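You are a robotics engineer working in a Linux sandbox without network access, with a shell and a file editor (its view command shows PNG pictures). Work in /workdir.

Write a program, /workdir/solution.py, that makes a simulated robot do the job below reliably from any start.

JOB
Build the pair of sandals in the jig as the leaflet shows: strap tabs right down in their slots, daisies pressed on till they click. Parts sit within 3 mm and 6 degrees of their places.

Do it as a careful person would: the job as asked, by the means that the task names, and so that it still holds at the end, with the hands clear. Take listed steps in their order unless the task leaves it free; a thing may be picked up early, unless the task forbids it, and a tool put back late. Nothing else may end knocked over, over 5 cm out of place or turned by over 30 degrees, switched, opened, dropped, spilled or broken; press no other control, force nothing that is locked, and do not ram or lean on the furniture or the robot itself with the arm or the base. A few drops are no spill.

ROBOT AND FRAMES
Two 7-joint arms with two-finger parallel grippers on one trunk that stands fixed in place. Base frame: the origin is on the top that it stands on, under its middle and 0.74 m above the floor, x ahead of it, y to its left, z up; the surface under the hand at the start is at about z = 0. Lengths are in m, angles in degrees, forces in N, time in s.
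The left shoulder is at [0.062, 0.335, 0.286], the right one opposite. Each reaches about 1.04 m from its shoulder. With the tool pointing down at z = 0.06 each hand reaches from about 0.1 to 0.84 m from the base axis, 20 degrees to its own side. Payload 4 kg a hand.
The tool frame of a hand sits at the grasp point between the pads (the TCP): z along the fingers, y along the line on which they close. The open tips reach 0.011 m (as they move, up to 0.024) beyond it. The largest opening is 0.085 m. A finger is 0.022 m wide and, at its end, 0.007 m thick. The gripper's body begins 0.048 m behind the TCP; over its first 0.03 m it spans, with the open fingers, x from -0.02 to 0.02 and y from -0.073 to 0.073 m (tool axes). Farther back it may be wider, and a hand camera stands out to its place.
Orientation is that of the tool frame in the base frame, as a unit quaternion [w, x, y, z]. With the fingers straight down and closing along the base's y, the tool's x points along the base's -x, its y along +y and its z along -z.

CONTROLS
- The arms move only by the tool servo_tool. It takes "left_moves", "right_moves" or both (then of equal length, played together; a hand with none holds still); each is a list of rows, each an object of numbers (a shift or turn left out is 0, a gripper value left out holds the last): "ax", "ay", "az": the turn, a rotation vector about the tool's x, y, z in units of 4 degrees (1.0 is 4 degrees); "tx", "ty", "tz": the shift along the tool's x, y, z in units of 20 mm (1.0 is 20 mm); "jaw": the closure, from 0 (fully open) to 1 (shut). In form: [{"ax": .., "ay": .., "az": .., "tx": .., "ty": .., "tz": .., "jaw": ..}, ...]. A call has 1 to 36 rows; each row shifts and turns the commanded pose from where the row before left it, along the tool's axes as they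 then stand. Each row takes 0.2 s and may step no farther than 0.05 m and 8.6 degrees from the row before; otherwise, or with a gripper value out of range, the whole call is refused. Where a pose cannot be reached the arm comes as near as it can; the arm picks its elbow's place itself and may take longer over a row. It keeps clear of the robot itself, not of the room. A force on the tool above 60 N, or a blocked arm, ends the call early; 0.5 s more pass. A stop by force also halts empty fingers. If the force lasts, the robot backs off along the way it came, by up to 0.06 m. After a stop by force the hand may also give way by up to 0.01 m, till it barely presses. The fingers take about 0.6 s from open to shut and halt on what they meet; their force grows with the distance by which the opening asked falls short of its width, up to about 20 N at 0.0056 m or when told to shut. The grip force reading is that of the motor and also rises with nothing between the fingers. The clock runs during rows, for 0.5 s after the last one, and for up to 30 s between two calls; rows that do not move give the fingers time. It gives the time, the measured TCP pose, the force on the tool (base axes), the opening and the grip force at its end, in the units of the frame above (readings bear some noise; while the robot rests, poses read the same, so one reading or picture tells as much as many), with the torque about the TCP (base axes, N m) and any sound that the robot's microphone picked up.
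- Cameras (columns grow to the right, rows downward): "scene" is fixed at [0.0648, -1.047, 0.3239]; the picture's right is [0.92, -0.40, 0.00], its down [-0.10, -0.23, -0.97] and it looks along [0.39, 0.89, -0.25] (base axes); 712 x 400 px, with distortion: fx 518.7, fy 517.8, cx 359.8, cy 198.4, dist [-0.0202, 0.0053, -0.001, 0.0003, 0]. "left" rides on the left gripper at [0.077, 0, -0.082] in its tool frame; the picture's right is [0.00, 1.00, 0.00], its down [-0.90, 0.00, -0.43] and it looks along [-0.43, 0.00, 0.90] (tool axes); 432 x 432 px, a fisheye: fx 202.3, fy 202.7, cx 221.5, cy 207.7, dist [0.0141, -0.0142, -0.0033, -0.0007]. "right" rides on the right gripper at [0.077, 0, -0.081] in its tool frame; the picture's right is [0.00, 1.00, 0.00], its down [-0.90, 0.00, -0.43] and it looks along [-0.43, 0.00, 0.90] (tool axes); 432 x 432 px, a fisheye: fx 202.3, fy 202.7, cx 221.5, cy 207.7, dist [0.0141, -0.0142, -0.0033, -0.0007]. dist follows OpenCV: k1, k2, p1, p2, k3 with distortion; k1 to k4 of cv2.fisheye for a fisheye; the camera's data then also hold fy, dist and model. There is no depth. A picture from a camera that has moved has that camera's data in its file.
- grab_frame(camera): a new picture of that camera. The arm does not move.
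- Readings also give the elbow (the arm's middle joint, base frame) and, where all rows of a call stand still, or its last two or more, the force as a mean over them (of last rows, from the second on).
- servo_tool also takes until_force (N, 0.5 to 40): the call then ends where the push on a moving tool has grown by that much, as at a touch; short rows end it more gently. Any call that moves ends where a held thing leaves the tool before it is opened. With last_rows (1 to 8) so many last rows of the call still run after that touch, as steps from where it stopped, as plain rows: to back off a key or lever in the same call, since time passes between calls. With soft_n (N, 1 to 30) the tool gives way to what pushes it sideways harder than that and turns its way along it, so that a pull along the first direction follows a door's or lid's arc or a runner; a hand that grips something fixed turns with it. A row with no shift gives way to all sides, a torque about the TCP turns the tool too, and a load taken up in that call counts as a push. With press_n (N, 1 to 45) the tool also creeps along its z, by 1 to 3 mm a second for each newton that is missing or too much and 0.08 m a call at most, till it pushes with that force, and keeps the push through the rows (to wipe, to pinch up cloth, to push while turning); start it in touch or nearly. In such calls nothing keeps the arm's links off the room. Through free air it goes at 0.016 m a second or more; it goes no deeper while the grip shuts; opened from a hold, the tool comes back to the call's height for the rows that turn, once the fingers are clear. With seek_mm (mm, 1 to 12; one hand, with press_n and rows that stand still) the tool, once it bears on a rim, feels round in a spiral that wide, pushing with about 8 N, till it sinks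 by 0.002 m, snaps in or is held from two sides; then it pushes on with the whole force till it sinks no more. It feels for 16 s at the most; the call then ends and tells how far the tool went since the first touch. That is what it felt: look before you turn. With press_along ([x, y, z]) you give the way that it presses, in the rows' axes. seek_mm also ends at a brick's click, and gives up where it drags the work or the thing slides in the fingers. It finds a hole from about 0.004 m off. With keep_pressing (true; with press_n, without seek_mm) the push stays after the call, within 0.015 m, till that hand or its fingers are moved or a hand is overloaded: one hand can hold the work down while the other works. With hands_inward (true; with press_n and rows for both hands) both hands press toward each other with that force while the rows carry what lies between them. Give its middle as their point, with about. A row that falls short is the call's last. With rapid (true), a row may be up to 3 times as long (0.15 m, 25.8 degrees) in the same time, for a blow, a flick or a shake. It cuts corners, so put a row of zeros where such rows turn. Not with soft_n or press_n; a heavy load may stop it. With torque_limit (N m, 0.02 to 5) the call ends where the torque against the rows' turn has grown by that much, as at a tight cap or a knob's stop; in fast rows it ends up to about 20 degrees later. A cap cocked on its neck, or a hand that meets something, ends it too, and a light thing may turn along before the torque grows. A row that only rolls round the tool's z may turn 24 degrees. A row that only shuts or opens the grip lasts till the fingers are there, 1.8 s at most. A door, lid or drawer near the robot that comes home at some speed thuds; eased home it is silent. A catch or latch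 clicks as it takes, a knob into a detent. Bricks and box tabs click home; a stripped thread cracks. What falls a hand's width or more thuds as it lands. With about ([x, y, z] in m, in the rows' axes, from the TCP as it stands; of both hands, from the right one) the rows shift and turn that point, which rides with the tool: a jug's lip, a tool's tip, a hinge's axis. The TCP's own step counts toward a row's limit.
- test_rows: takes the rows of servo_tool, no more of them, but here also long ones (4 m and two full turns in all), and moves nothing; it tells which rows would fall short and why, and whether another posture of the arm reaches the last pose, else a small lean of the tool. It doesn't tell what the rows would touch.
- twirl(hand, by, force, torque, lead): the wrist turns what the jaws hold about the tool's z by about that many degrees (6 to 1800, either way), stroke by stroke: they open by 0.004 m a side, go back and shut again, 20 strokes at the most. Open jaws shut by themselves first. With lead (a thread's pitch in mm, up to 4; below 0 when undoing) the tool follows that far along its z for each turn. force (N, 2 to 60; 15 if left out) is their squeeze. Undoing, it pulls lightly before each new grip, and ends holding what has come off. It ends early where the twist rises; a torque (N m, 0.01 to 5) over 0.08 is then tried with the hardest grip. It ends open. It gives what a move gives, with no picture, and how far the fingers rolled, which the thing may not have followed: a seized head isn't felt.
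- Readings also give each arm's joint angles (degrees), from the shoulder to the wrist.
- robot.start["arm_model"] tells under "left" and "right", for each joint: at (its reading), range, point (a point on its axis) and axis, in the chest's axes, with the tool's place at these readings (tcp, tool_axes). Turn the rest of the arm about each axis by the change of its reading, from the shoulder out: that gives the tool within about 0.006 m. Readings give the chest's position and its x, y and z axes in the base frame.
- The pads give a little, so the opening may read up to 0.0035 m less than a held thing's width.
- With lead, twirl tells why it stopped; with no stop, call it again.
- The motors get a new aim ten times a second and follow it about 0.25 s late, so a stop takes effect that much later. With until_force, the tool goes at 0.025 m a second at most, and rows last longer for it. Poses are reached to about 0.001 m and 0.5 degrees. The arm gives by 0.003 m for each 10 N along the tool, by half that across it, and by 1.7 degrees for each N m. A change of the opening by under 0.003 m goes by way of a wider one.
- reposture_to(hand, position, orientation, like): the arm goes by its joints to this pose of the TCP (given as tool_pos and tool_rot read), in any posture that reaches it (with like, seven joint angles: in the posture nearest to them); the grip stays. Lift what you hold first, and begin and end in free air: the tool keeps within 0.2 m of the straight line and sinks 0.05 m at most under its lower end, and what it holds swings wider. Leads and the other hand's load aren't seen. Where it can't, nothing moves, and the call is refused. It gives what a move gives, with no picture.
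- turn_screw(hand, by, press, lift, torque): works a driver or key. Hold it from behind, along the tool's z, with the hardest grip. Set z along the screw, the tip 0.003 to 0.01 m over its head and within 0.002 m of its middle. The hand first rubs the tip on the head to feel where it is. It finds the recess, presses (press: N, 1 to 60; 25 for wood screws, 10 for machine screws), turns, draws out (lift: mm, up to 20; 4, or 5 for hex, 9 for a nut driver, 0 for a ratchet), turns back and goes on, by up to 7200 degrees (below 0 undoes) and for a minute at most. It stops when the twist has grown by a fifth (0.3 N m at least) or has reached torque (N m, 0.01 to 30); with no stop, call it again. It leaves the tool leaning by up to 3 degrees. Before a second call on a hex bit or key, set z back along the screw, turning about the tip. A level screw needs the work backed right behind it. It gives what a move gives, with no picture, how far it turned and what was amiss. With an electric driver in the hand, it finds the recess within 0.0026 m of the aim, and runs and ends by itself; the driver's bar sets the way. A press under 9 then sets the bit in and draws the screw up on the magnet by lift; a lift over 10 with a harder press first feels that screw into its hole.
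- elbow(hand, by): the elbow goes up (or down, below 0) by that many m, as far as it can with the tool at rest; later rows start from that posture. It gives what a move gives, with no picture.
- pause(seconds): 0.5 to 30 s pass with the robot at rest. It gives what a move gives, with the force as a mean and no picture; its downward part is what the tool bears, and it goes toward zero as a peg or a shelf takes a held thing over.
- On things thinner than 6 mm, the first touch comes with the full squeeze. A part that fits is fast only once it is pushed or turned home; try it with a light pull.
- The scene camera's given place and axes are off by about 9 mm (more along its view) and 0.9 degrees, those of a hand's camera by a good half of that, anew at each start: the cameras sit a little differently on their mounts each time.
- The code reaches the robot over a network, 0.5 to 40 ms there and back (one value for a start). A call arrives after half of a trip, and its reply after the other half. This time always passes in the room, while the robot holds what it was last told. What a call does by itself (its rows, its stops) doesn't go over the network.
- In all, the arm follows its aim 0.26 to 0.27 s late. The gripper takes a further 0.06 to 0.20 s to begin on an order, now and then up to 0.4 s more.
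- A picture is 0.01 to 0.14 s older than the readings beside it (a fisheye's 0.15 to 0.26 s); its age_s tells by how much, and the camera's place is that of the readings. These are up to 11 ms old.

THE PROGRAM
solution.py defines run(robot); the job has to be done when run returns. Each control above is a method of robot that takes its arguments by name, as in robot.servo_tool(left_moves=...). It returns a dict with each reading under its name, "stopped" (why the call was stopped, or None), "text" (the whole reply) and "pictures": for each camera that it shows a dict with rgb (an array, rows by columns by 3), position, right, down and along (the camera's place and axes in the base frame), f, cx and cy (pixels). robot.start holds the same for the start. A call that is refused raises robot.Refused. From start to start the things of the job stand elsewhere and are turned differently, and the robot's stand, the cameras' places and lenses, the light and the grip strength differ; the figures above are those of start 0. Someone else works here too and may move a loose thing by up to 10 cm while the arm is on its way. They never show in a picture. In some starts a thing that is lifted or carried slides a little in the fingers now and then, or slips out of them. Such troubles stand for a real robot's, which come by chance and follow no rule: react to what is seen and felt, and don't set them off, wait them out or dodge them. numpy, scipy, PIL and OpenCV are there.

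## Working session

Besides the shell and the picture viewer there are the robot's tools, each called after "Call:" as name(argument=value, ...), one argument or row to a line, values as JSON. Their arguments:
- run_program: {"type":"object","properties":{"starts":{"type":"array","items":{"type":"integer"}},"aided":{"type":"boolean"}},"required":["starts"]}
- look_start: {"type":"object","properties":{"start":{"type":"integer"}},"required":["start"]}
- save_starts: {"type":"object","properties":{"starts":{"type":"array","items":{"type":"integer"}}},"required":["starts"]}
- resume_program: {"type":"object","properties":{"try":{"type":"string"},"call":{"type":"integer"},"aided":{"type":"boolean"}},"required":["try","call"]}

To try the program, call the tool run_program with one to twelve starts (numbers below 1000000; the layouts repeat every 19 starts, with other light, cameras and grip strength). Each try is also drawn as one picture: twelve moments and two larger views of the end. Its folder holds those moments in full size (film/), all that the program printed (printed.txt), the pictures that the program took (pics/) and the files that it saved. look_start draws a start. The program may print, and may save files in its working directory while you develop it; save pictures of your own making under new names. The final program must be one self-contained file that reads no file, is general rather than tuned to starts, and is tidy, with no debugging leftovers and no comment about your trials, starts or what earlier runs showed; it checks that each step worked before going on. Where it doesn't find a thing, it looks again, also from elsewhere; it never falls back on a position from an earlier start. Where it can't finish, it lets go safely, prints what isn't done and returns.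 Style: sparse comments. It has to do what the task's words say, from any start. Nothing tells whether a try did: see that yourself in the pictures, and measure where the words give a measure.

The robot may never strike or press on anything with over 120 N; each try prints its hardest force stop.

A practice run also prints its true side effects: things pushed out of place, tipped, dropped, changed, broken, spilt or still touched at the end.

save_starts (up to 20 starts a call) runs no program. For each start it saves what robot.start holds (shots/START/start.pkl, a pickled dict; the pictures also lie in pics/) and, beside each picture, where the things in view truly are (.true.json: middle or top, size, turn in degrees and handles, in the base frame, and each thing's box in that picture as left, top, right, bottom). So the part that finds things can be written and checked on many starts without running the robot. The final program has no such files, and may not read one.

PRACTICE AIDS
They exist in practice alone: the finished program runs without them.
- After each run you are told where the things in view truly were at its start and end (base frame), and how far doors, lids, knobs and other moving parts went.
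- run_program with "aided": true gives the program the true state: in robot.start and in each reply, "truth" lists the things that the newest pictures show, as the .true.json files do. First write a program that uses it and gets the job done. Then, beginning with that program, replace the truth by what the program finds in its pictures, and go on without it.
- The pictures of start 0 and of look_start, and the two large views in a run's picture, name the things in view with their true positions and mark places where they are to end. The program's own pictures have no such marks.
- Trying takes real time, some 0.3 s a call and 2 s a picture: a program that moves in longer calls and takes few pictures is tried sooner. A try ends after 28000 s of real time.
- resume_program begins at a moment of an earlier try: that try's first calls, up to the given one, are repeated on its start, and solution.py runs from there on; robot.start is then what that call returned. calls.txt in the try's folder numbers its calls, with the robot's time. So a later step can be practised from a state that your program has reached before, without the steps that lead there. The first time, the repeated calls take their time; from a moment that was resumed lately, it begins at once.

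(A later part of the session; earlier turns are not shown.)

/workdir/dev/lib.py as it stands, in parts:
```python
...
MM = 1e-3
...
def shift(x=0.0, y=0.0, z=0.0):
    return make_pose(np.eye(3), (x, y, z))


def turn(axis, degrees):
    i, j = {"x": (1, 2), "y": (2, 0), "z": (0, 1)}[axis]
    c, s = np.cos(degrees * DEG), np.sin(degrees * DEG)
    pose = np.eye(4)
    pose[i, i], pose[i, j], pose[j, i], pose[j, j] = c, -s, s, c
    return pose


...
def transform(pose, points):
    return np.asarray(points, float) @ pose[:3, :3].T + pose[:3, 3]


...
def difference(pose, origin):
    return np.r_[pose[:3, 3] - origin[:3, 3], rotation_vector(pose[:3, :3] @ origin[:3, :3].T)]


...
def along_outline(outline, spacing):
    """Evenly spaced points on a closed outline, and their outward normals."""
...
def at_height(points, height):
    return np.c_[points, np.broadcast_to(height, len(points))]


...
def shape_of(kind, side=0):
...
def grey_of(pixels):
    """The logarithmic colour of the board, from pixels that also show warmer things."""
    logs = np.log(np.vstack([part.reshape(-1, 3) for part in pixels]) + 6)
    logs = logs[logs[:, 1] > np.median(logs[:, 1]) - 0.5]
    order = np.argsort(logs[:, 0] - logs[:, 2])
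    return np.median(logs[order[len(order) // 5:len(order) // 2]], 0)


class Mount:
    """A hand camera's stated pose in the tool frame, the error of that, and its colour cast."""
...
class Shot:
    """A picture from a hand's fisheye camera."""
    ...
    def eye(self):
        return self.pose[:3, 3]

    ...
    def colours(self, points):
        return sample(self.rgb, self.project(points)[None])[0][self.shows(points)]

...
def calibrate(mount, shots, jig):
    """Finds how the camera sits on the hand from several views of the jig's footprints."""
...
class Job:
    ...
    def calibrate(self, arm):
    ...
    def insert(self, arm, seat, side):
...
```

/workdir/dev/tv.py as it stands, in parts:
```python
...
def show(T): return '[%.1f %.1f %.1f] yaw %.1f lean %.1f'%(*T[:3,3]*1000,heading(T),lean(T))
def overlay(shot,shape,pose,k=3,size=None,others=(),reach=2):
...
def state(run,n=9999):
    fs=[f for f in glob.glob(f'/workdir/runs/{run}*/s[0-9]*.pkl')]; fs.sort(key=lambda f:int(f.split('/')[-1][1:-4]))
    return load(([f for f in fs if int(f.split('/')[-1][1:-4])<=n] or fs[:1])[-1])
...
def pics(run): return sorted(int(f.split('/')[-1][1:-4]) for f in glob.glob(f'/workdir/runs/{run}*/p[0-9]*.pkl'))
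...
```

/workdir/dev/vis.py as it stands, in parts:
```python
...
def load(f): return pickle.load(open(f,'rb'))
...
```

Call:
run_program(
  starts=[133,138,142,145,146,150,151],
)

```text
start 133: the program ran to its end; ended at 1298 s after 866 calls; force stops 0; side effects: none; picture: runs/026_start133/film.png
truly, at the start (base frame, m): sandal jig middle [0.286, -0.11, 0.019], turned -90.0 degrees; left rubber sole middle [0.28, 0.228, 0.023], turned 98.0 degrees; left cork platform middle [0.294, 0.074, 0.017], turned -90.0 degrees; left footbed middle [0.28, 0.338, 0.014], turned -91.0 degrees; toe strap middle [0.521, 0.297, 0.026], turned 75.0 degrees; instep strap middle [0.541, 0.153, 0.031], turned 75.0 degrees; right rubber sole middle [0.294, -0.294, 0.023], turned -90.0 degrees; right cork platform middle [0.303, -0.553, 0.017], turned -99.0 degrees; right footbed middle [0.223, -0.402, 0.014], turned -89.0 degrees; toe strap middle [0.455, -0.378, 0.035], turned 142.0 degrees; instep strap middle [0.525, -0.489, 0.01], turned 110.0 degrees; daisy middle [0.456, 0.169, 0.014], turned 64.0 degrees; daisy middle [0.447, -0.056, 0.014], turned -49.0 degrees; sandal leaflet middle [0.594, -0.11, 0.133], turned -90.0 degrees; sandal board middle [0.324, -0.11, 0.013], turned -90.0 degrees
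truly, at the end (base frame, m): sandal jig middle [0.286, -0.11, 0.019], turned -90.0 degrees; left rubber sole middle [0.289, -0.055, 0.035], turned -89.0 degrees; left cork platform middle [0.289, -0.055, 0.037], turned -89.0 degrees; left footbed middle [0.289, -0.055, 0.05], turned -89.0 degrees; toe strap middle [0.329, -0.053, 0.066], turned 91.0 degrees; instep strap middle [0.277, -0.051, 0.071], turned -89.0 degrees; right rubber sole middle [0.29, -0.166, 0.035], turned -90.0 degrees; right cork platform middle [0.289, -0.166, 0.037], turned -91.0 degrees; right footbed middle [0.289, -0.166, 0.05], turned -91.0 degrees; toe strap middle [0.329, -0.166, 0.066], turned 89.0 degrees; instep strap middle [0.277, -0.17, 0.071], turned -91.0 degrees; daisy middle [0.329, -0.053, 0.092], turned -179.0 degrees; daisy middle [0.329, -0.166, 0.092], turned 135.0 degrees
Both sandals are built.

start 138: the program ran to its end; ended at 921 s after 637 calls; force stops 0; side effects: none; picture: runs/026_start138/film.png
truly, at the start (base frame, m): sandal jig middle [0.336, -0.16, 0.019], turned -90.0 degrees; left rubber sole middle [0.243, 0.135, 0.023], turned 97.0 degrees; left cork platform middle [0.344, 0.024, 0.017], turned -90.0 degrees; left footbed middle [0.448, 0.297, 0.012], turned 105.0 degrees; toe strap middle [0.55, 0.148, 0.03], turned 48.0 degrees; instep strap middle [0.455, 0.101, 0.04], turned -30.0 degrees; right rubber sole middle [0.344, -0.344, 0.023], turned -90.0 degrees; right cork platform middle [0.28, -0.626, 0.015], turned 107.0 degrees; right footbed middle [0.344, -0.449, 0.014], turned -90.0 degrees; toe strap middle [0.501, -0.427, 0.035], turned -14.0 degrees; instep strap middle [0.42, -0.537, 0.04], turned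 -116.0 degrees; daisy middle [0.425, 0.179, 0.014], turned 138.0 degrees; daisy middle [0.51, -0.189, 0.014], turned -151.0 degrees; sandal leaflet middle [0.644, -0.16, 0.133], turned -90.0 degrees; sandal board middle [0.374, -0.16, 0.013], turned -90.0 degrees
truly, at the end (base frame, m): sandal jig middle [0.336, -0.16, 0.019], turned -90.0 degrees; left rubber sole middle [0.339, -0.106, 0.035], turned -90.0 degrees; left cork platform middle [0.338, -0.106, 0.037], turned -90.0 degrees; left footbed middle [0.338, -0.106, 0.05], turned -90.0 degrees; toe strap middle [0.378, -0.104, 0.066], turned 90.0 degrees; instep strap middle [0.326, -0.101, 0.071], turned 90.0 degrees; right rubber sole middle [0.34, -0.216, 0.035], turned -90.0 degrees; right cork platform middle [0.34, -0.216, 0.037], turned -90.0 degrees; right footbed middle [0.34, -0.216, 0.05], turned -90.0 degrees; toe strap middle [0.38, -0.216, 0.066], turned -89.0 degrees; instep strap middle [0.328, -0.22, 0.071], turned -90.0 degrees; daisy middle [0.378, -0.104, 0.092], turned 45.0 degrees; daisy middle [0.38, -0.216, 0.092], turned -44.0 degrees; sandal board middle [0.374, -0.16, 0.013], turned -90.0 degrees; sandal leaflet middle [0.644, -0.16, 0.133], turned -90.0 degrees
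Both sandals are built.

start 142: the program ran to its end; ended at 2107 s after 1125 calls; force stops 0; side effects: none; picture: runs/026_start142/film.png
truly, at the start (base frame, m): sandal jig middle [0.336, -0.11, 0.019], turned -90.0 degrees; left rubber sole middle [0.344, 0.179, 0.023], turned -90.0 degrees; left cork platform middle [0.344, 0.074, 0.017], turned -90.0 degrees; left footbed middle [0.426, 0.362, 0.012], turned -165.0 degrees; toe strap middle [0.519, 0.194, 0.03], turned -7.0 degrees; instep strap middle [0.519, 0.02, 0.019], turned 50.0 degrees; right rubber sole middle [0.344, -0.294, 0.023], turned -90.0 degrees; right cork platform middle [0.317, -0.598, 0.013], turned -103.0 degrees; right footbed middle [0.331, -0.473, 0.014], turned 91.0 degrees; toe strap middle [0.489, -0.255, 0.035], turned 88.0 degrees; instep strap middle [0.443, -0.416, 0.019], turned 105.0 degrees; daisy middle [0.498, -0.029, 0.014], turned -44.0 degrees; daisy middle [0.487, -0.563, 0.013], turned -46.0 degrees; sandal leaflet middle [0.644, -0.11, 0.133], turned -90.0 degrees; sandal board middle [0.374, -0.11, 0.013], turned -90.0 degrees
truly, at the end (base frame, m): sandal jig middle [0.336, -0.11, 0.019], turned -90.0 degrees; left rubber sole middle [0.339, -0.054, 0.035], turned -89.0 degrees; left cork platform middle [0.339, -0.054, 0.037], turned -89.0 degrees; left footbed middle [0.34, -0.054, 0.05], turned -89.0 degrees; toe strap middle [0.38, -0.052, 0.066], turned -89.0 degrees; instep strap middle [0.328, -0.049, 0.071], turned -89.0 degrees; right rubber sole middle [0.34, -0.165, 0.035], turned -90.0 degrees; right cork platform middle [0.34, -0.165, 0.037], turned -90.0 degrees; right footbed middle [0.34, -0.165, 0.05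], turned -90.0 degrees; toe strap middle [0.381, -0.165, 0.066], turned 90.0 degrees; instep strap middle [0.328, -0.169, 0.071], turned 90.0 degrees; daisy middle [0.38, -0.052, 0.092], turned -45.0 degrees; daisy middle [0.378, -0.105, 0.026], turned 99.0 degrees
Stopped: the hands cannot get at the daisy. Not done: right daisy.

start 145: the program ran to its end; ended at 1266 s after 809 calls; force stops 0; side effects: none; picture: runs/026_start145/film.png
truly, at the start (base frame, m): sandal jig middle [0.241, -0.097, 0.019], turned 88.0 degrees; left rubber sole middle [0.294, 0.179, 0.023], turned -90.0 degrees; left cork platform middle [0.294, 0.074, 0.017], turned -90.0 degrees; left footbed middle [0.267, 0.377, 0.011], turned 147.0 degrees; toe strap middle [0.552, 0.246, 0.014], turned 140.0 degrees; instep strap middle [0.459, 0.11, 0.042], turned -90.0 degrees; right rubber sole middle [0.294, -0.294, 0.023], turned -90.0 degrees; right cork platform middle [0.405, -0.537, 0.017], turned 100.0 degrees; right footbed middle [0.294, -0.399, 0.014], turned -90.0 degrees; toe strap middle [0.459, -0.33, 0.037], turned -90.0 degrees; instep strap middle [0.549, -0.452, 0.031], turned 48.0 degrees; daisy middle [0.553, 0.141, 0.005], turned 27.0 degrees; daisy middle [0.423, 0.013, 0.014], turned 96.0 degrees; sandal leaflet middle [0.594, -0.11, 0.133], turned -90.0 degrees; sandal board middle [0.324, -0.11, 0.013], turned -90.0 degrees
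truly, at the end (base frame, m): sandal jig middle [0.241, -0.097, 0.019], turned 88.0 degrees; left rubber sole middle [0.231, -0.148, 0.042], turned 101.0 degrees; left cork platform middle [0.231, -0.148, 0.044], turned 101.0 degrees; left footbed middle [0.247, -0.229, 0.051], turned -78.0 degrees; toe strap middle [0.2, -0.041, 0.066], turned 87.0 degrees; instep strap middle [0.459, 0.11, 0.042], turned -90.0 degrees; right rubber sole middle [0.241, -0.043, 0.035], turned 88.0 degrees; right cork platform middle [0.24, -0.043, 0.037], turned 88.0 degrees; right footbed middle [0.24, -0.043, 0.05], turned 88.0 degrees; toe strap middle [0.213, -0.259, 0.038], turned -77.0 degrees; instep strap middle [0.262, -0.243, 0.039], turned -77.0 degrees; daisy middle [0.553, 0.141, 0.005], turned 27.0 degrees; daisy middle [0.423, 0.013, 0.014], turned 96.0 degrees
Stopped: the instep strap is not to be found. Not done: left instep strap, right instep strap, left daisy, right daisy.

start 146: the program ran to its end; ended at 3144 s after 1559 calls; force stops 0; side effects: none; picture: runs/026_start146/film.png
truly, at the start (base frame, m): sandal jig middle [0.294, -0.149, 0.019], turned -1.0 degrees; left rubber sole middle [0.344, 0.129, 0.023], turned -90.0 degrees; left cork platform middle [0.344, 0.024, 0.017], turned -90.0 degrees; left footbed middle [0.347, 0.315, 0.012], turned 7.0 degrees; toe strap middle [0.518, 0.152, 0.03], turned 12.0 degrees; instep strap middle [0.509, 0.06, 0.042], turned -90.0 degrees; right rubber sole middle [0.344, -0.344, 0.023], turned -90.0 degrees; right cork platform middle [0.255, -0.567, 0.017], turned 81.0 degrees; right footbed middle [0.344, -0.449, 0.014], turned -90.0 degrees; toe strap middle [0.509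, -0.38, 0.037], turned -90.0 degrees; instep strap middle [0.475, -0.57, 0.04], turned 87.0 degrees; daisy middle [0.623, 0.147, 0.005], turned -63.0 degrees; daisy middle [0.576, -0.47, 0.005], turned 18.0 degrees; sandal leaflet middle [0.648, -0.186, 0.133], turned -91.0 degrees; sandal board middle [0.374, -0.16, 0.013], turned -90.0 degrees
truly, at the end (base frame, m): sandal jig middle [0.294, -0.149, 0.019], turned -1.0 degrees; left rubber sole middle [0.239, -0.145, 0.035], turned 0.0 degrees; left cork platform middle [0.239, -0.144, 0.037], turned 0.0 degrees; left footbed middle [0.239, -0.144, 0.05], turned 0.0 degrees; toe strap middle [0.239, -0.104, 0.066], turned 0.0 degrees; instep strap middle [0.235, -0.157, 0.071], turned 180.0 degrees; right rubber sole middle [0.35, -0.147, 0.035], turned -1.0 degrees; right cork platform middle [0.35, -0.147, 0.037], turned -1.0 degrees; right footbed middle [0.35, -0.147, 0.05], turned -1.0 degrees; toe strap middle [0.352, -0.107, 0.066], turned -1.0 degrees; instep strap middle [0.354, -0.159, 0.071], turned 178.0 degrees; daisy middle [0.239, -0.104, 0.092], turned -136.0 degrees; daisy middle [0.434, -0.536, 0.023], turned -163.0 degrees; sandal leaflet middle [0.648, -0.186, 0.133], turned -91.0 degrees; sandal board middle [0.374, -0.16, 0.013], turned -90.0 degrees
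Stopped: the daisy is not to be found. Not done: right daisy.

start 150: the program ran to its end; ended at 69 s after 28 calls; force stops 0; side effects: none; picture: runs/026_start150/film.png
truly, at the start (base frame, m): sandal jig middle [0.286, -0.11, 0.019], turned -90.0 degrees; left rubber sole middle [0.294, 0.179, 0.023], turned -90.0 degrees; left cork platform middle [0.223, 0.066, 0.017], turned 95.0 degrees; left footbed middle [0.271, 0.311, 0.014], turned 77.0 degrees; toe strap middle [0.465, 0.343, 0.03], turned 31.0 degrees; instep strap middle [0.524, 0.192, 0.031], turned 29.0 degrees; right rubber sole middle [0.294, -0.294, 0.023], turned -90.0 degrees; right cork platform middle [0.301, -0.588, 0.014], turned 61.0 degrees; right footbed middle [0.308, -0.402, 0.014], turned -86.0 degrees; toe strap middle [0.459, -0.33, 0.037], turned -90.0 degrees; instep strap middle [0.549, -0.412, 0.031], turned -43.0 degrees; daisy middle [0.649, 0.198, 0.005], turned 14.0 degrees; daisy middle [0.457, -0.148, 0.014], turned 4.0 degrees; sandal leaflet middle [0.601, -0.066, 0.133], turned -89.0 degrees; sandal board middle [0.324, -0.11, 0.013], turned -90.0 degrees
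truly, at the end (base frame, m): sandal jig middle [0.286, -0.11, 0.019], turned -90.0 degrees; left rubber sole middle [0.294, 0.179, 0.023], turned -90.0 degrees; left cork platform middle [0.223, 0.066, 0.017], turned 95.0 degrees; left footbed middle [0.271, 0.311, 0.014], turned 77.0 degrees; toe strap middle [0.465, 0.343, 0.03], turned 31.0 degrees; instep strap middle [0.524, 0.192, 0.031], turned 29.0 degrees; right rubber sole middle [0.294, -0.294, 0.023], turned -90.0 degrees; right cork platform middle [0.301, -0.588, 0.014], turned 61.0 degrees; right footbed middle [0.308, -0.402, 0.014], turned -86.0 degrees; toe strap middle [0.459, -0.33, 0.037], turned -90.0 degrees; instep strap middle [0.549, -0.412, 0.031], turned -43.0 degrees; daisy middle [0.649, 0.198, 0.005], turned 14.0 degrees; daisy middle [0.457, -0.148, 0.014], turned 4.0 degrees
Stopped: the left camera cannot be calibrated. Not done: left sole, right sole, left cork, right cork, left footbed, right footbed, left toe strap, right toe strap, left instep strap, right instep strap, left daisy, right daisy.

start 151: the program ran to its end; ended at 1411 s after 904 calls; force stops 0; side effects: none; picture: runs/026_start151/film.png
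truly, at the start (base frame, m): sandal jig middle [0.336, -0.01, 0.019], turned -90.0 degrees; left rubber sole middle [0.344, 0.279, 0.023], turned -90.0 degrees; left cork platform middle [0.359, 0.171, 0.017], turned -88.0 degrees; left footbed middle [0.335, 0.453, 0.012], turned 52.0 degrees; toe strap middle [0.478, 0.431, 0.03], turned 68.0 degrees; instep strap middle [0.581, 0.233, 0.031], turned 25.0 degrees; right rubber sole middle [0.344, -0.194, 0.023], turned -90.0 degrees; right cork platform middle [0.315, -0.453, 0.017], turned -87.0 degrees; right footbed middle [0.304, -0.321, 0.014], turned -68.0 degrees; toe strap middle [0.509, -0.23, 0.037], turned -90.0 degrees; instep strap middle [0.65, -0.369, 0.031], turned 151.0 degrees; daisy middle [0.499, 0.078, 0.014], turned -51.0 degrees; daisy middle [0.505, -0.44, 0.014], turned 78.0 degrees; sandal leaflet middle [0.644, -0.01, 0.133], turned -90.0 degrees; sandal board middle [0.374, -0.01, 0.013], turned -90.0 degrees
truly, at the end (base frame, m): sandal jig middle [0.336, -0.01, 0.019], turned -90.0 degrees; left rubber sole middle [0.339, 0.046, 0.035], turned -90.0 degrees; left cork platform middle [0.338, 0.046, 0.037], turned -90.0 degrees; left footbed middle [0.338, 0.046, 0.05], turned -90.0 degrees; toe strap middle [0.378, 0.046, 0.066], turned -90.0 degrees; instep strap middle [0.326, 0.05, 0.071], turned 90.0 degrees; right rubber sole middle [0.34, -0.066, 0.035], turned -90.0 degrees; right cork platform middle [0.34, -0.066, 0.037], turned -90.0 degrees; right footbed middle [0.34, -0.066, 0.05], turned -90.0 degrees; toe strap middle [0.381, -0.066, 0.066], turned -90.0 degrees; instep strap middle [0.329, -0.071, 0.071], turned 91.0 degrees; daisy middle [0.378, 0.046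, 0.092], turned -135.0 degrees; daisy middle [0.381, -0.066, 0.092], turned -45.0 degrees
Both sandals are built.
```

```bash
cd /workdir; cut -c1-200 runs/026_start150/log.txt; ls runs/026_start150/*.pkl; cat dev/raw.py; python3 dev/raw.py $(ls runs/026_start150/p*.pkl | sed 's/.*\/p0*\([0-9]*\).pkl/026_start150:\1/' | head -8)
```

```text
   1     2    . left 6  err 4.3 0.0 [400.5   5.9 355.9] F [-0.8 -1.  -0.1] J [ 36  22 -11  70   4  88 133] w 85.2 
   2     9    . left UNWIND  err 0.5 0.1 [449.6 400.2 299.9] F [0.  0.4 0.7] J [-9 13  2 93  0 74  1] w 85.2 
   3    10    . left 2  err 0.3 0.0 [449.7 399.9 299.8] F [ 0.3 -0.1  0.8] J [-9 13  2 93  0 74  1] w 85.2 
   5    12    . right 4  err 1.4 0.0 [ 398.7 -382.9  359.7] F [ 0.1  0.  -0.2] J [109 -39  71  94  37  99 143] w 85.0 
   6    19    . right UNWIND  err 0.7 0.2 [ 450.2 -400.6  300.3] F [ 0.   0.5 -0.1] J [-8 13  3 93 -1 74  1] w 85.0 
   7    20    . right 2  err 0.3 0.1 [ 450.2 -400.3  300.2] F [-0.1  0.2  0.6] J [-8 13  3 93 -1 74  1] w 85.0 
   8    20 jig [289.0 -119.0 9.2] yaw -0.9 lean 0.0 0.799395369171596
   9    20 TEST every row is in reach
  10    27    . right 6  err 2.1 0.5 [ 430.2 -519.   198.1] F [ 0.4  0.3 -0.2] J [-21  21   8 102  -3  57   2] w 85.0 
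  11    33    . left 25  err 3.2 0.3 [317.1 -94.  105.4] F [ 0.3 -0.4  0.1] J [ 38  43 -35  92  28  55  56] w 85.2 
  13    36    . left 15  err 2.3 0.2 [ 292.7 -127.3  151.8] F [ 0.4 -0.4 -0.7] J [ 57  52 -14  60  10  90  -6] w 85.2 
  15    40    . left 16  err 2.0 0.3 [ 255.7 -134.4  108.9] F [-0.8 -0.4  0.2] J [ 71  38   7  91  -6  52 -84] w 85.2 
  17    43    . left 11  err 1.7 0.1 [ 343.  -154.7  269. ] F [-1.  -0.1 -1.1] J [ 57  37  -6  62   4  82 -29] w 85.2 
  18    43 calibrated [289.5 -109.7 9.2] yaw -1.2 lean 0.0 0.16268214975199852
  19    50    . left 16  err 2.7 0.4 [304.  -79.6 109. ] F [-0.1 -0.1  0.6] J [ 43  39 -26  96  21  51  41] w 85.2 
  21    54    . left 15  err 1.1 0.4 [ 293.8 -122.2  149.5] F [ 0.  -0.3  0.2] J [ 56  50  -8  63   0  86 -18] w 85.2 
  23    57    . left 16  err 2.3 0.3 [ 258.5 -137.7  107.5] F [-0.6 -0.4  0.5] J [ 77  39  16  90 -13  53 -98] w 85.2 
  25    60    . left 11  err 1.4 0.2 [ 349.9 -128.5  269.2] F [0.7 0.8 0.1] J [ 59  34   4  67  -2  79 -43] w 85.2 
  26    60 calibrated [289.4 -109.8 9.2] yaw -1.7 lean 0.0 0.19455686122671081
  28    70    . left 19  err 3.4 0.2 [428.7 522.9 201.3] F [ 0.3  0.3 -0.1] J [ -6  22  30 102 -12  59  13] w 85.2 
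runs/026_start150/p004.pkl
runs/026_start150/p008.pkl
runs/026_start150/p012.pkl
runs/026_start150/p014.pkl
runs/026_start150/p016.pkl
runs/026_start150/p018.pkl
runs/026_start150/p020.pkl
runs/026_start150/p022.pkl
runs/026_start150/p024.pkl
runs/026_start150/p026.pkl
# raw.py RUN:CALL[:k] ... -> v/a.png
import sys;sys.path.insert(0,'/workdir/dev')
from tv import *
ims=[]
for a in sys.argv[1:]:
    run,n,*k=a.split(':')
    for m in [m for m in pics(run) if m<=int(n)][-int((k or [1])[0]):]:
        im=pic(run,m).rgb[:330,:,::-1].astype(np.uint8).copy(); cv2.putText(im,f'{run[-3:]}:{m}',(2,14),0,.5,(0,255,255)); ims.append(im)
while len(ims)>4 and len(ims)%4: ims.append(0*ims[0])
cv2.imwrite('/workdir/v/a.png',np.vstack([np.hstack(ims[i:i+4]) for i in range(0,len(ims),4)]))Traceback (most recent call last):
  File "/workdir/dev/raw.py", line 8, in <module>
    im=pic(run,m).rgb[:330,:,::-1].astype(np.uint8).copy(); cv2.putText(im,f'{run[-3:]}:{m}',(2,14),0,.5,(0,255,255)); ims.append(im)
       ~~~^^^^^^^
  File "/workdir/dev/tv.py", line 59, in pic
    p=load(glob.glob(f'/workdir/runs/{run}*/p{n:03d}.pkl')[0]); s=Shot(p,mount(run,p['hand']),p['width']); s.held=p['held']; s.name=p['hand']; return s
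                                                                         ~~~~~^^^^^^^^^^^^^^^
  File "/workdir/dev/tv.py", line 53, in mount
    S=state(run,0); m=_M[run,h]=Mount.__new__(Mount); m.arm_error=np.eye(4); m.grey=None; vars(m).update(S['arms'][SIDES[h]]['mount'])
  File "/workdir/dev/tv.py", line 49, in state
    return load(([f for f in fs if int(f.split('/')[-1][1:-4])<=n] or fs[:1])[-1])
                ~~~~~~~~~~~~~~~~~~~~~~~~~~~~~~~~~~~~~~~~~~~~~~~~~~~~~~~~~~~~~^^^^
IndexError: list index out of range
```

View /workdir/v/a.png

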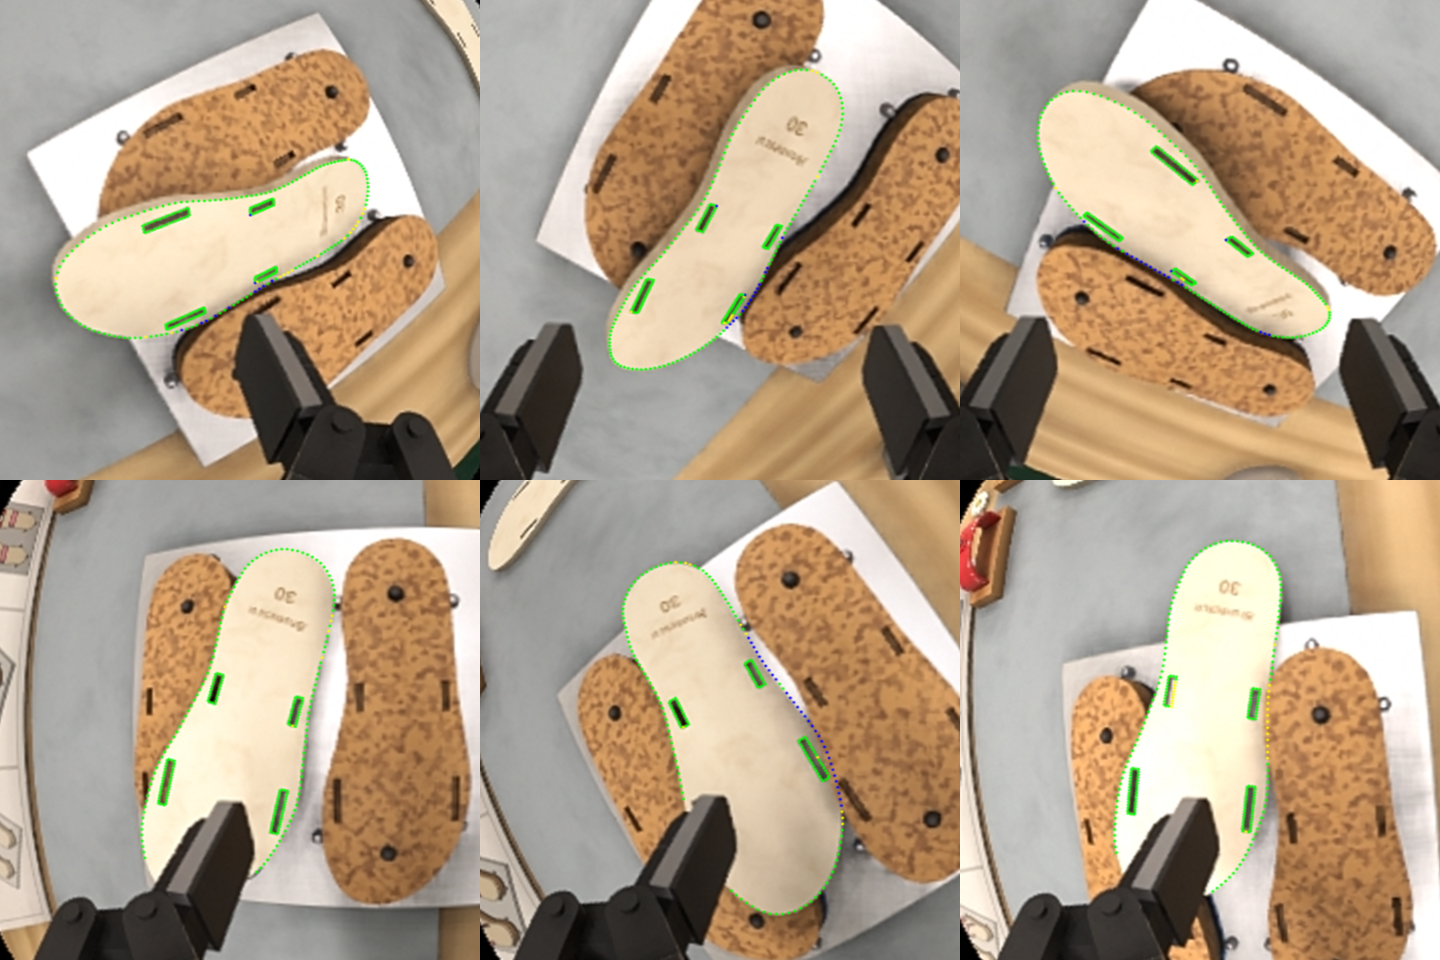

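```bash
cd /workdir && cat > dev/calt.py <<'E'
import sys;sys.path.insert(0,'/workdir/dev')
from tv import *
def calshots(run,hand,k=4):
    P=[load(glob.glob(f'/workdir/runs/{run}*/p{n:03d}.pkl')[0]) for n in pics(run) if 9<n<48]; P=[p for p in P if p['hand']==hand][:k]
    m=Mount.__new__(Mount); vars(m).update(P[0]['mount']); m.error=np.eye(4)
    return m,[Shot(p,m,p['width']) for p in P]
def setgrey(m,shots,jig):
    ring=along_outline(1.2*shape_of('jig').prisms[0].outline,5*MM)[0]
    m.grey=grey_of(s.colours(transform(jig,at_height(ring,0))) for s in shots)
E
cat > /tmp/t.py <<'E'
import sys;sys.path.insert(0,'/workdir/dev')
from calt import *
m,shots=calshots('026_start150','left'); jig=shift(.289,-.119,.0092)@turn('z',-.9); print(m.grey,m.stated[:3,3]); setgrey(m,shots,jig); print(m.grey)
ims=[overlay(s,shape_of('jig'),jig,1.1) for s in shots]
T,q=calibrate(m,shots,jig); print(show(T),q,difference(m.error,np.eye(4))*[1e3,1e3,1e3,57,57,57])
ims2=[overlay(s,shape_of('jig'),T,1.1) for s in shots]
cv2.imwrite('/workdir/v/a.png',np.vstack([np.hstack(ims),np.hstack(ims2)]))
E
python3 /tmp/t.py; grep -h calibrated runs/0{17,18,22,23,25,26}*/log.txt | awk '{printf "%.2f ",$NF}'
```

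```text
[5.56 5.56 5.56] [ 0.08  0.   -0.08]
[5.56 5.56 5.56]
[289.5 -109.7 9.2] yaw -1.4 lean 0.0 0.16363860278891526 [-7.46 -0.54  1.94 -0.5   0.76  1.33]
0.93 0.94 0.95 0.95 0.96 0.95 0.94 0.93 0.96 0.94 0.96 0.94 0.92 0.93 0.96 0.94 0.96 0.96 0.95 0.95 0.95 0.96 0.96 0.96 0.96 0.96 0.96 0.95 0.94 0.93 0.96 0.94 0.93 0.94 0.96 0.96 0.95 0.94 0.95 0.96 0.95 0.96 0.96 0.96 0.95 0.95 0.94 0.94 0.95 0.94 0.95 0.92 0.96 0.96 0.95 0.95 0.93 0.95 0.96 0.96 0.95 0.94 0.96 0.94 0.94 0.94 0.79 0.94 0.95 0.95 0.95 0.95 0.95 0.96 0.96 0.94 0.93 0.95 0.96 0.96 0.94 0.94 0.16 0.19 0.83 0.95 
```

View /workdir/v/a.png

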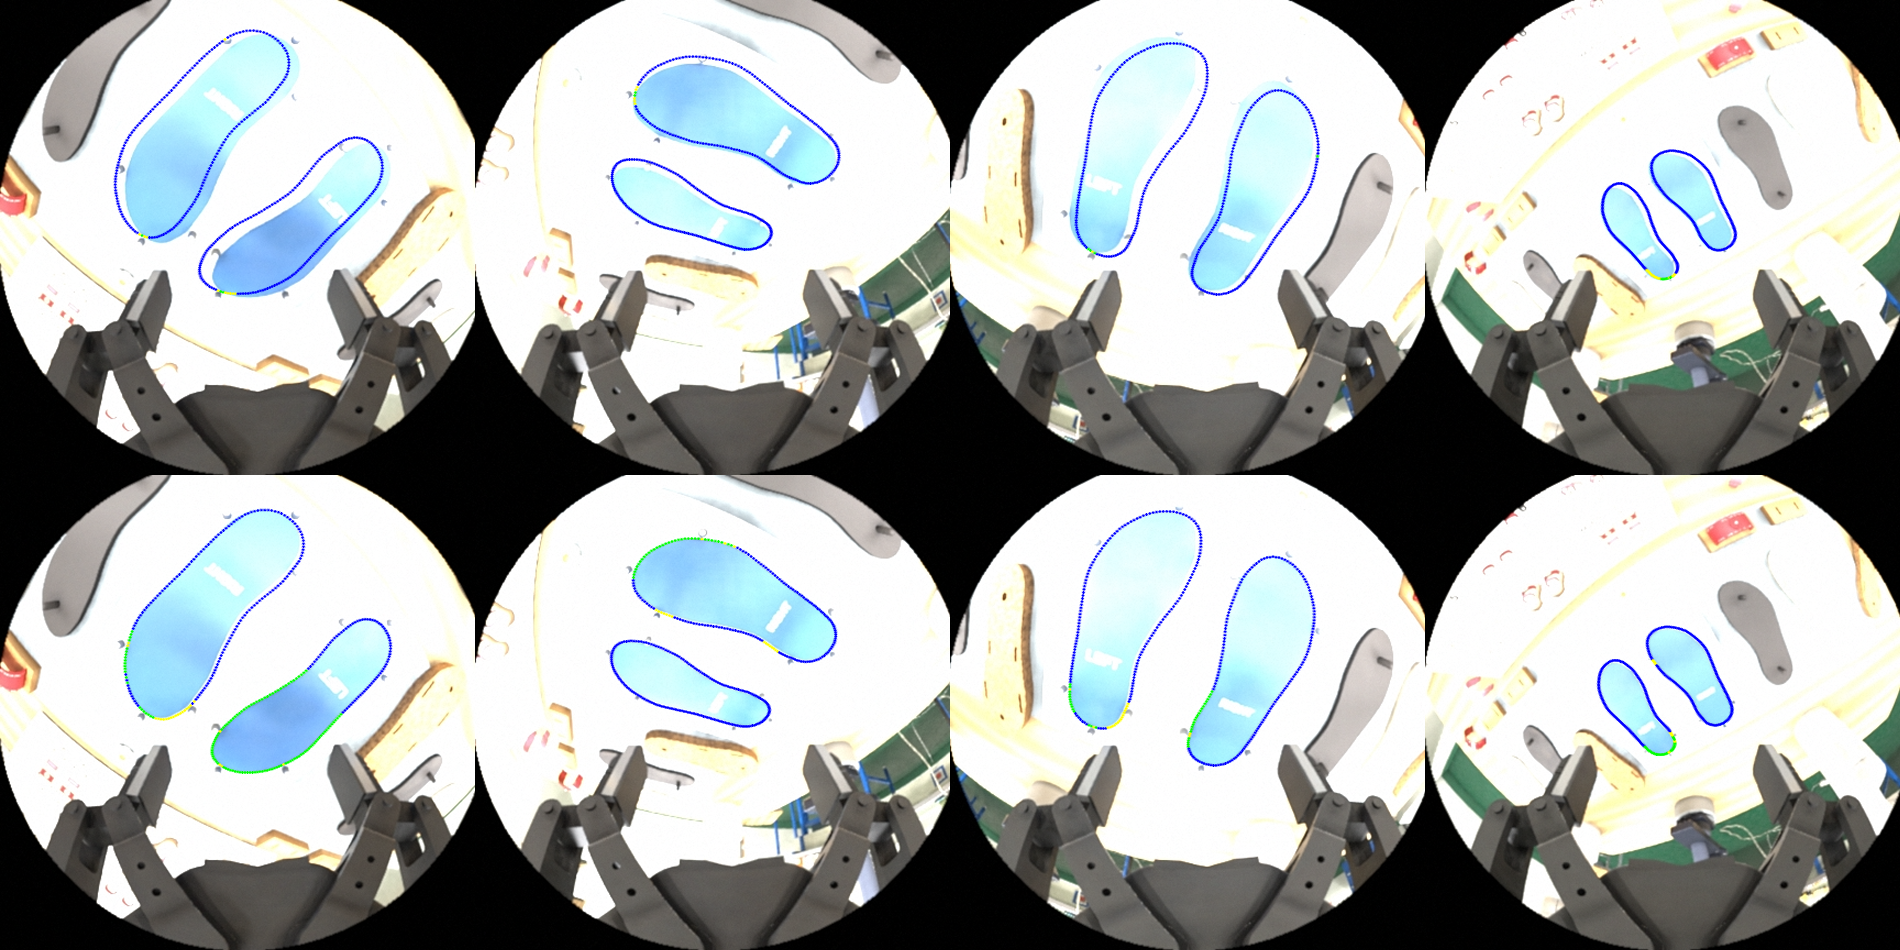

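Call:
save_starts(
  starts=[150,1001,1002,1003,1004,1005,1006,1007,1008,1009,1010,1011,1012,1013,1014,1015,1016,1017,1018,1019],
)

```text
shots/150: start.pkl, pics/000_scene.true.json, pics/000_right.true.json, pics/000_left.true.json
shots/1001: start.pkl, pics/000_scene.true.json, pics/000_right.true.json, pics/000_left.true.json
shots/1002: start.pkl, pics/000_scene.true.json, pics/000_right.true.json, pics/000_left.true.json
shots/1003: start.pkl, pics/000_scene.true.json, pics/000_right.true.json, pics/000_left.true.json
shots/1004: start.pkl, pics/000_scene.true.json, pics/000_right.true.json, pics/000_left.true.json
shots/1005: start.pkl, pics/000_scene.true.json, pics/000_right.true.json, pics/000_left.true.json
shots/1006: start.pkl, pics/000_scene.true.json, pics/000_right.true.json, pics/000_left.true.json
shots/1007: start.pkl, pics/000_scene.true.json, pics/000_right.true.json, pics/000_left.true.json
shots/1008: start.pkl, pics/000_scene.true.json, pics/000_right.true.json, pics/000_left.true.json
shots/1009: start.pkl, pics/000_scene.true.json, pics/000_right.true.json, pics/000_left.true.json
shots/1010: start.pkl, pics/000_scene.true.json, pics/000_right.true.json, pics/000_left.true.json
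shots/1011: start.pkl, pics/000_scene.true.json, pics/000_right.true.json, pics/000_left.true.json
shots/1012: start.pkl, pics/000_scene.true.json, pics/000_right.true.json, pics/000_left.true.json
shots/1013: start.pkl, pics/000_scene.true.json, pics/000_right.true.json, pics/000_left.true.json
shots/1014: start.pkl, pics/000_scene.true.json, pics/000_right.true.json, pics/000_left.true.json
shots/1015: start.pkl, pics/000_scene.true.json, pics/000_right.true.json, pics/000_left.true.json
shots/1016: start.pkl, pics/000_scene.true.json, pics/000_right.true.json, pics/000_left.true.json
shots/1017: start.pkl, pics/000_scene.true.json, pics/000_right.true.json, pics/000_left.true.json
shots/1018: start.pkl, pics/000_scene.true.json, pics/000_right.true.json, pics/000_left.true.json
shots/1019: start.pkl, pics/000_scene.true.json, pics/000_right.true.json, pics/000_left.true.json
```

```bash
cd /workdir && ls shots | tr '\n' ' '; cat > /tmp/t.py <<'E'
import sys;sys.path.insert(0,'/workdir/dev')
from calt import *
G=[]
for d in sorted(glob.glob('/workdir/runs/0[12]*')):
    run=d.split('/')[-1]
    try:
        S=state(run,0)
        G.append((run[9:],*[np.exp(S['arms'][s]['mount']['grey'])-6 for s in (1,-1)]))
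    except Exception as e: pass
seen=set()
for g in G:
    if g[0] not in seen: print(g[0],g[1].round().astype(int),g[2].round().astype(int),end=' | ')
    seen.add(g[0])
s=load('/workdir/shots/150/start.pkl')
ims=[s['pictures'][h]['rgb'] for h in ('left','right')]+[load('/workdir/runs/026_start150/p%03d.pkl'%n)['rgb'] for n in (4,8)]
cv2.imwrite('/workdir/v/a.png',np.hstack(ims)[...,::-1])
E
python3 /tmp/t.py
```

```text
0 1 10 1001 1002 1003 1004 1005 1006 1007 1008 1009 1010 1011 1012 1013 1014 1015 1016 1017 1018 1019 11 12 13 14 15 150 16 17 18 2 3 4 40 41 42 43 44 45 46 47 48 49 5 50 51 52 53 54 55 56 57 58 59 6 7 8 9 38 [143 146 149] [136 138 139] | 39 [159 168 168] [153 171 178] | 40 [179 193 208] [170 167 166] | 47 [166 175 174] [162 158 151] | 50 [139 139 134] [160 159 151] | 76 [177 186 189] [170 179 183] | 77 [130 135 133] [126 131 128] | 78 [144 148 145] [150 155 156] | 79 [165 166 159] [182 181 171] | 80 [130 138 137] [130 141 145] | 82 [163 163 157] [155 157 155] | 95 [171 177 176] [177 179 175] | 96 [148 151 145] [161 162 155] | 97 [145 143 130] [143 144 132] | 98 [158 164 161] [149 150 144] | 84 [164 178 180] [167 180 180] | 85 [137 152 167] [141 155 167] | 86 [138 140 140] [137 155 161] | 87 [152 158 159] [150 177 188] | 91 [147 151 149] [146 155 157] | 92 [153 157 155] [130 134 134] | 94 [148 149 144] [159 160 152] | 100 [155 166 171] [154 141 135] | 101 [129 133 130] [148 155 155] | 102 [144 145 140] [159 150 142] | 107 [166 170 165] [195 198 189] | 108 [146 150 152] [141 141 139] | 109 [155 165 175] [136 146 158] | 112 [181 174 162] [135 136 133] | 114 [137 143 145] [148 160 162] | 116 [174 178 175] [162 167 169] | 117 [147 149 148] [149 157 155] | 118 [158 162 165] [162 164 164] | 126 [236 235 233] [168 185 192] | 127 [166 166 163] [146 143 134] |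 128 [169 167 162] [170 173 168] | 133 [149 147 148] [136 143 148] | 138 [151 153 149] [141 148 146] | 142 [164 173 171] [139 152 155] | 145 [144 150 152] [144 143 141] | 146 [186 177 159] [177 176 164] | 151 [207 215 213] [162 169 170] | 
```

View /workdir/v/a.png

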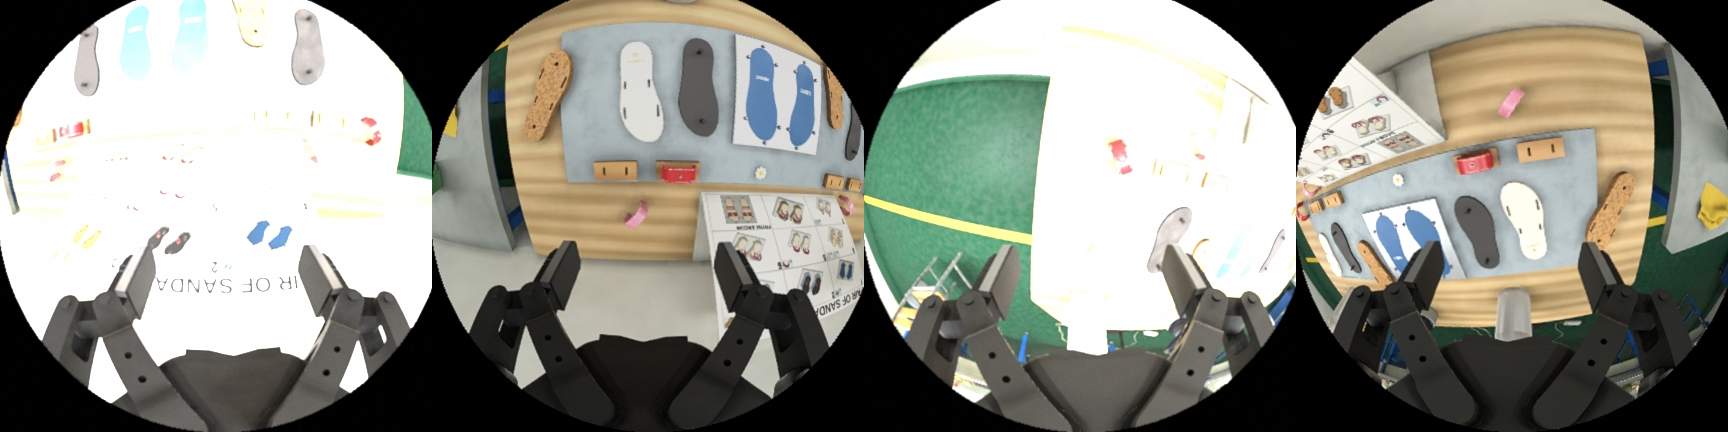

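```bash
cd /workdir && cat > dev/expo.py <<'E'
import sys,os;sys.path.insert(0,'/workdir/dev')
from tv import *
R=[]
for n in sorted(map(int,os.listdir('/workdir/shots'))):
    try: s=load(f'/workdir/shots/{n}/start.pkl')
    except Exception: continue
    row=[n,n%19]
    for h in ('left','right','scene'):
        im=s['pictures'][h]['rgb'][40:240,80:350]
        row+=[(im.max(2)>250).mean()*100,np.median(im[...,1])]
    row+=[s['pictures'][h]['rgb'][365:400,180:260,1].mean() for h in ('left','right')]
    R.append(row+[*np.array(s['left_tool_pos'])*1e3])
R=np.array(R); print(len(R))
for c in (2,4): print(R[np.argsort(-R[:,c])[:10]].round().astype(int))
print(np.sort(R[:,3]).astype(int),np.sort(R[:,5]).astype(int))
E
python3 dev/expo.py; python3 dev/raw.py 025_start126:4 025_start126:14 025_start126:352:2 026_start151:4 026_start151:14 025_start126:1056:2; grep -E "^ +[0-9]+ +[0-9]+ (=====|plan|locate|hover|seated)" runs/025_start126/log.txt | sed -e 's/\[[^]]*\]//g' -e 's/ yaw.* d / /' | awk '{$2=""; printf "%s;", $0}' | cut -c1-3000
```

```text
59
[[ 150   17   94  255    0  165    0  156   75   22  544    7  336]
 [  40    2   30  219    6  169    0  116   29   24  542  -41  281]
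 [1007    0   17  197    0  122    1  140   25   15  539   69  332]
 [   4    4   15  165    7  159    0  148   24   22  447  106  266]
 [   5    5   14  176   21  184    0  106   23   30  543    4  345]
 [1006   18   14  157    3  162    0  128   26   22  456   56  266]
 [  47    9   14  178   20  188    0  126   28   28  458   44  260]
 [  42    4   14  174    3  173    0  133   26   34  363  100  351]
 [  43    5   14  188   23  200    0  102   31   63  541   54  296]
 [  56   18   12  154   10  176    0  116   21   28  442  126  307]]
[[  43    5   14  188   23  200    0  102   31   63  541   54  296]
 [   5    5   14  176   21  184    0  106   23   30  543    4  345]
 [  47    9   14  178   20  188    0  126   28   28  458   44  260]
 [  49   11    0  150   19  190    0  130   17   26  376  -11  355]
 [1003   15    2  149   19  188    0  112   26   27  490  235  256]
 [  57    0    0  157   16  184    0  122   22   27  543   28  340]
 [1015    8    0  164   14  189    0  133   24   21  454  -74  356]
 [   6    6    0  169   14  185    9  156   24   25  543   -5  324]
 [1011    4    8  159   13  182    0  155   25   26  361  105  351]
 [1001   13    9  175   10  191    0  176   29   23  543  -15  334]]
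[128 131 132 132 133 133 135 137 141 142 143 143 144 144 144 145 147 149 149 150 151 152 154 154 155 156 156 157 157 159 159 160 160 162 162 162 164 165 165 167 167 168
 169 170 170 171 172 173 174 175 176 176 178 179 184 188 197 219 255] [122 131 132 134 134 136 137 138 139 139 140 141 143 143 144 145 145 145 147 149 151 152 153 153 156 156 156 157 157 159 159 160 162 162 162 165 165 166 168 169 171 172
 173 173 175 176 179 182 182 184 184 185 186 188 188 189 190 191 200]
46  ===== sole 1;54  locate sole q 0.95;54  plan l1/10(0.4) l0/10(1.4) 2;58  hover sole q 0.97;76  locate sole q 0.86;76  plan r5/5(0.0) r0/0(0.5) 2;80  hover sole q 0.86;104  seated rise 0.9 sole q 0.91;104  ===== sole -1;110  locate sole q 0.96;110  plan r1/10(1.0) r0/10(0.9) 2;114  hover sole q 0.97;132  locate sole q 0.84;132  plan r11/12(2.3) r0/10(2.7) 2;138  hover sole q 0.81;162  seated rise 0.8 sole q 0.89;162  ===== cork 1;170  locate cork q 0.70;170  plan l0/0(0.0) l0/0(0.9) 2;174  hover cork q 0.79;195  locate cork q 0.41;201  locate cork q 0.88;201  plan r0/0(0.0) r0/0(0.4) 2;205  hover cork q 0.89;229  seated rise 0.1 cork q 0.88;229  ===== cork -1;235  locate cork q 0.85;235  plan r0/0(0.0) r0/0(0.0) 2;239  hover cork q 0.84;257  locate cork q 0.09;263  locate cork q 0.37;282  locate cork q 0.40;313  locate cork q 0.03;319  locate cork q 0.01;359  locate cork q 0.03;365  locate cork q 0.15;371  locate cork q 0.41;390  locate cork q 0.33;421  locate cork q 0.06;427  locate cork q 0.03;463  locate cork q 0.57;463  plan l24/24(0.0) l0/0(0.0) 2;467  hover cork q 0.80;491  seated rise 0.3 cork q 0.60;491  ===== footbed 1;497  locate footbed q 0.77;497  plan l4/14(0.4) l0/10(1.0) 2;501  hover footbed q 0.75;519  locate footbed q 0.83;519  plan r11/11(0.3) r0/0(0.7) 2;523  hover footbed q 0.95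;547  seated rise 0.1 footbed q 0.86;547  ===== footbed -1;553  locate footbed q 0.96;553  plan r0/10(0.7) r0/10(0.9) 2;557  hover footbed q 0.94;578  locate footbed q 0.28;584  locate footbed q 0.66;584  plan l9/9(0.2) l0/0(0.0) 2;588  hover footbed q 0.67;612  seated rise 1.8 footbed q 0.47;612  ===== toe strap 1;620  locate toe strap q 0.82;620  plan r1/15(0.9) r0/15(1.8) 10;624  hover toe strap q 0.84;644  locate toe strap q 0.16;650  locate toe strap q 0.80;650  plan r152/46(2.8) r90/45(3.8) r90/45(1.3) r0/45(0.7) r0/15(0.6) r0/15(0.7) 345;654  hover toe strap q 0.83;662  locate toe strap q 0.80;662  plan r152/50(3.0) r90/45(4.0) r90/30(0.9) r0/60(1.5) l0/0(0.6) l0/0(1.0) 379;666  hover toe strap q 0.84;688  locate toe strap q 0.83;688  plan r91/31(0.9) r0/60(1.5) l0/0(0.6) l0/0(1.0) 15;692  hover toe strap q 0.72;712  locate toe strap q 0.80;712  plan l0/0(0.1) l0/0(0.5) 2;716  hover toe strap q 0.83;743  seated rise 1.5 toe strap q 0.85;743  ===== toe strap -1;749  locate toe strap q 0.66;749  plan l89/45(3.1) l0/58(2.9) l0/0(0.0) l0/0(0.1) 94;753  hover toe strap q 0.76;761  locate toe strap q 0.60;761  plan l88/28(2.1) l0/61(3.6) l0/0(0.3) l0/0(0.3) 97;765  hover toe strap q 0.61;787  locate toe strap q 0.88;787  plan l1/1(0.3) l0/0(0.3) 2;791  hover toe strap q 0.81;807  locate toe strap q 0.80;807  plan r11/11(1.6) r0/0(0.9) 20;813  hover toe strap q 0.75;837  seated rise 0.2 toe strap q 0.87;837  ===== instep strap 1;843  locate instep strap q 0.72;843  plan r0/15(0.4) r0/15(0.4) 2;851  hover instep strap q 0.77;867  locate instep strap q 0.14;873  locate instep strap q 0.79;873  plan r176/45(1.9) r90/45(2.3) r90/45(1.9) r0/45(0.6) 51;877
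```

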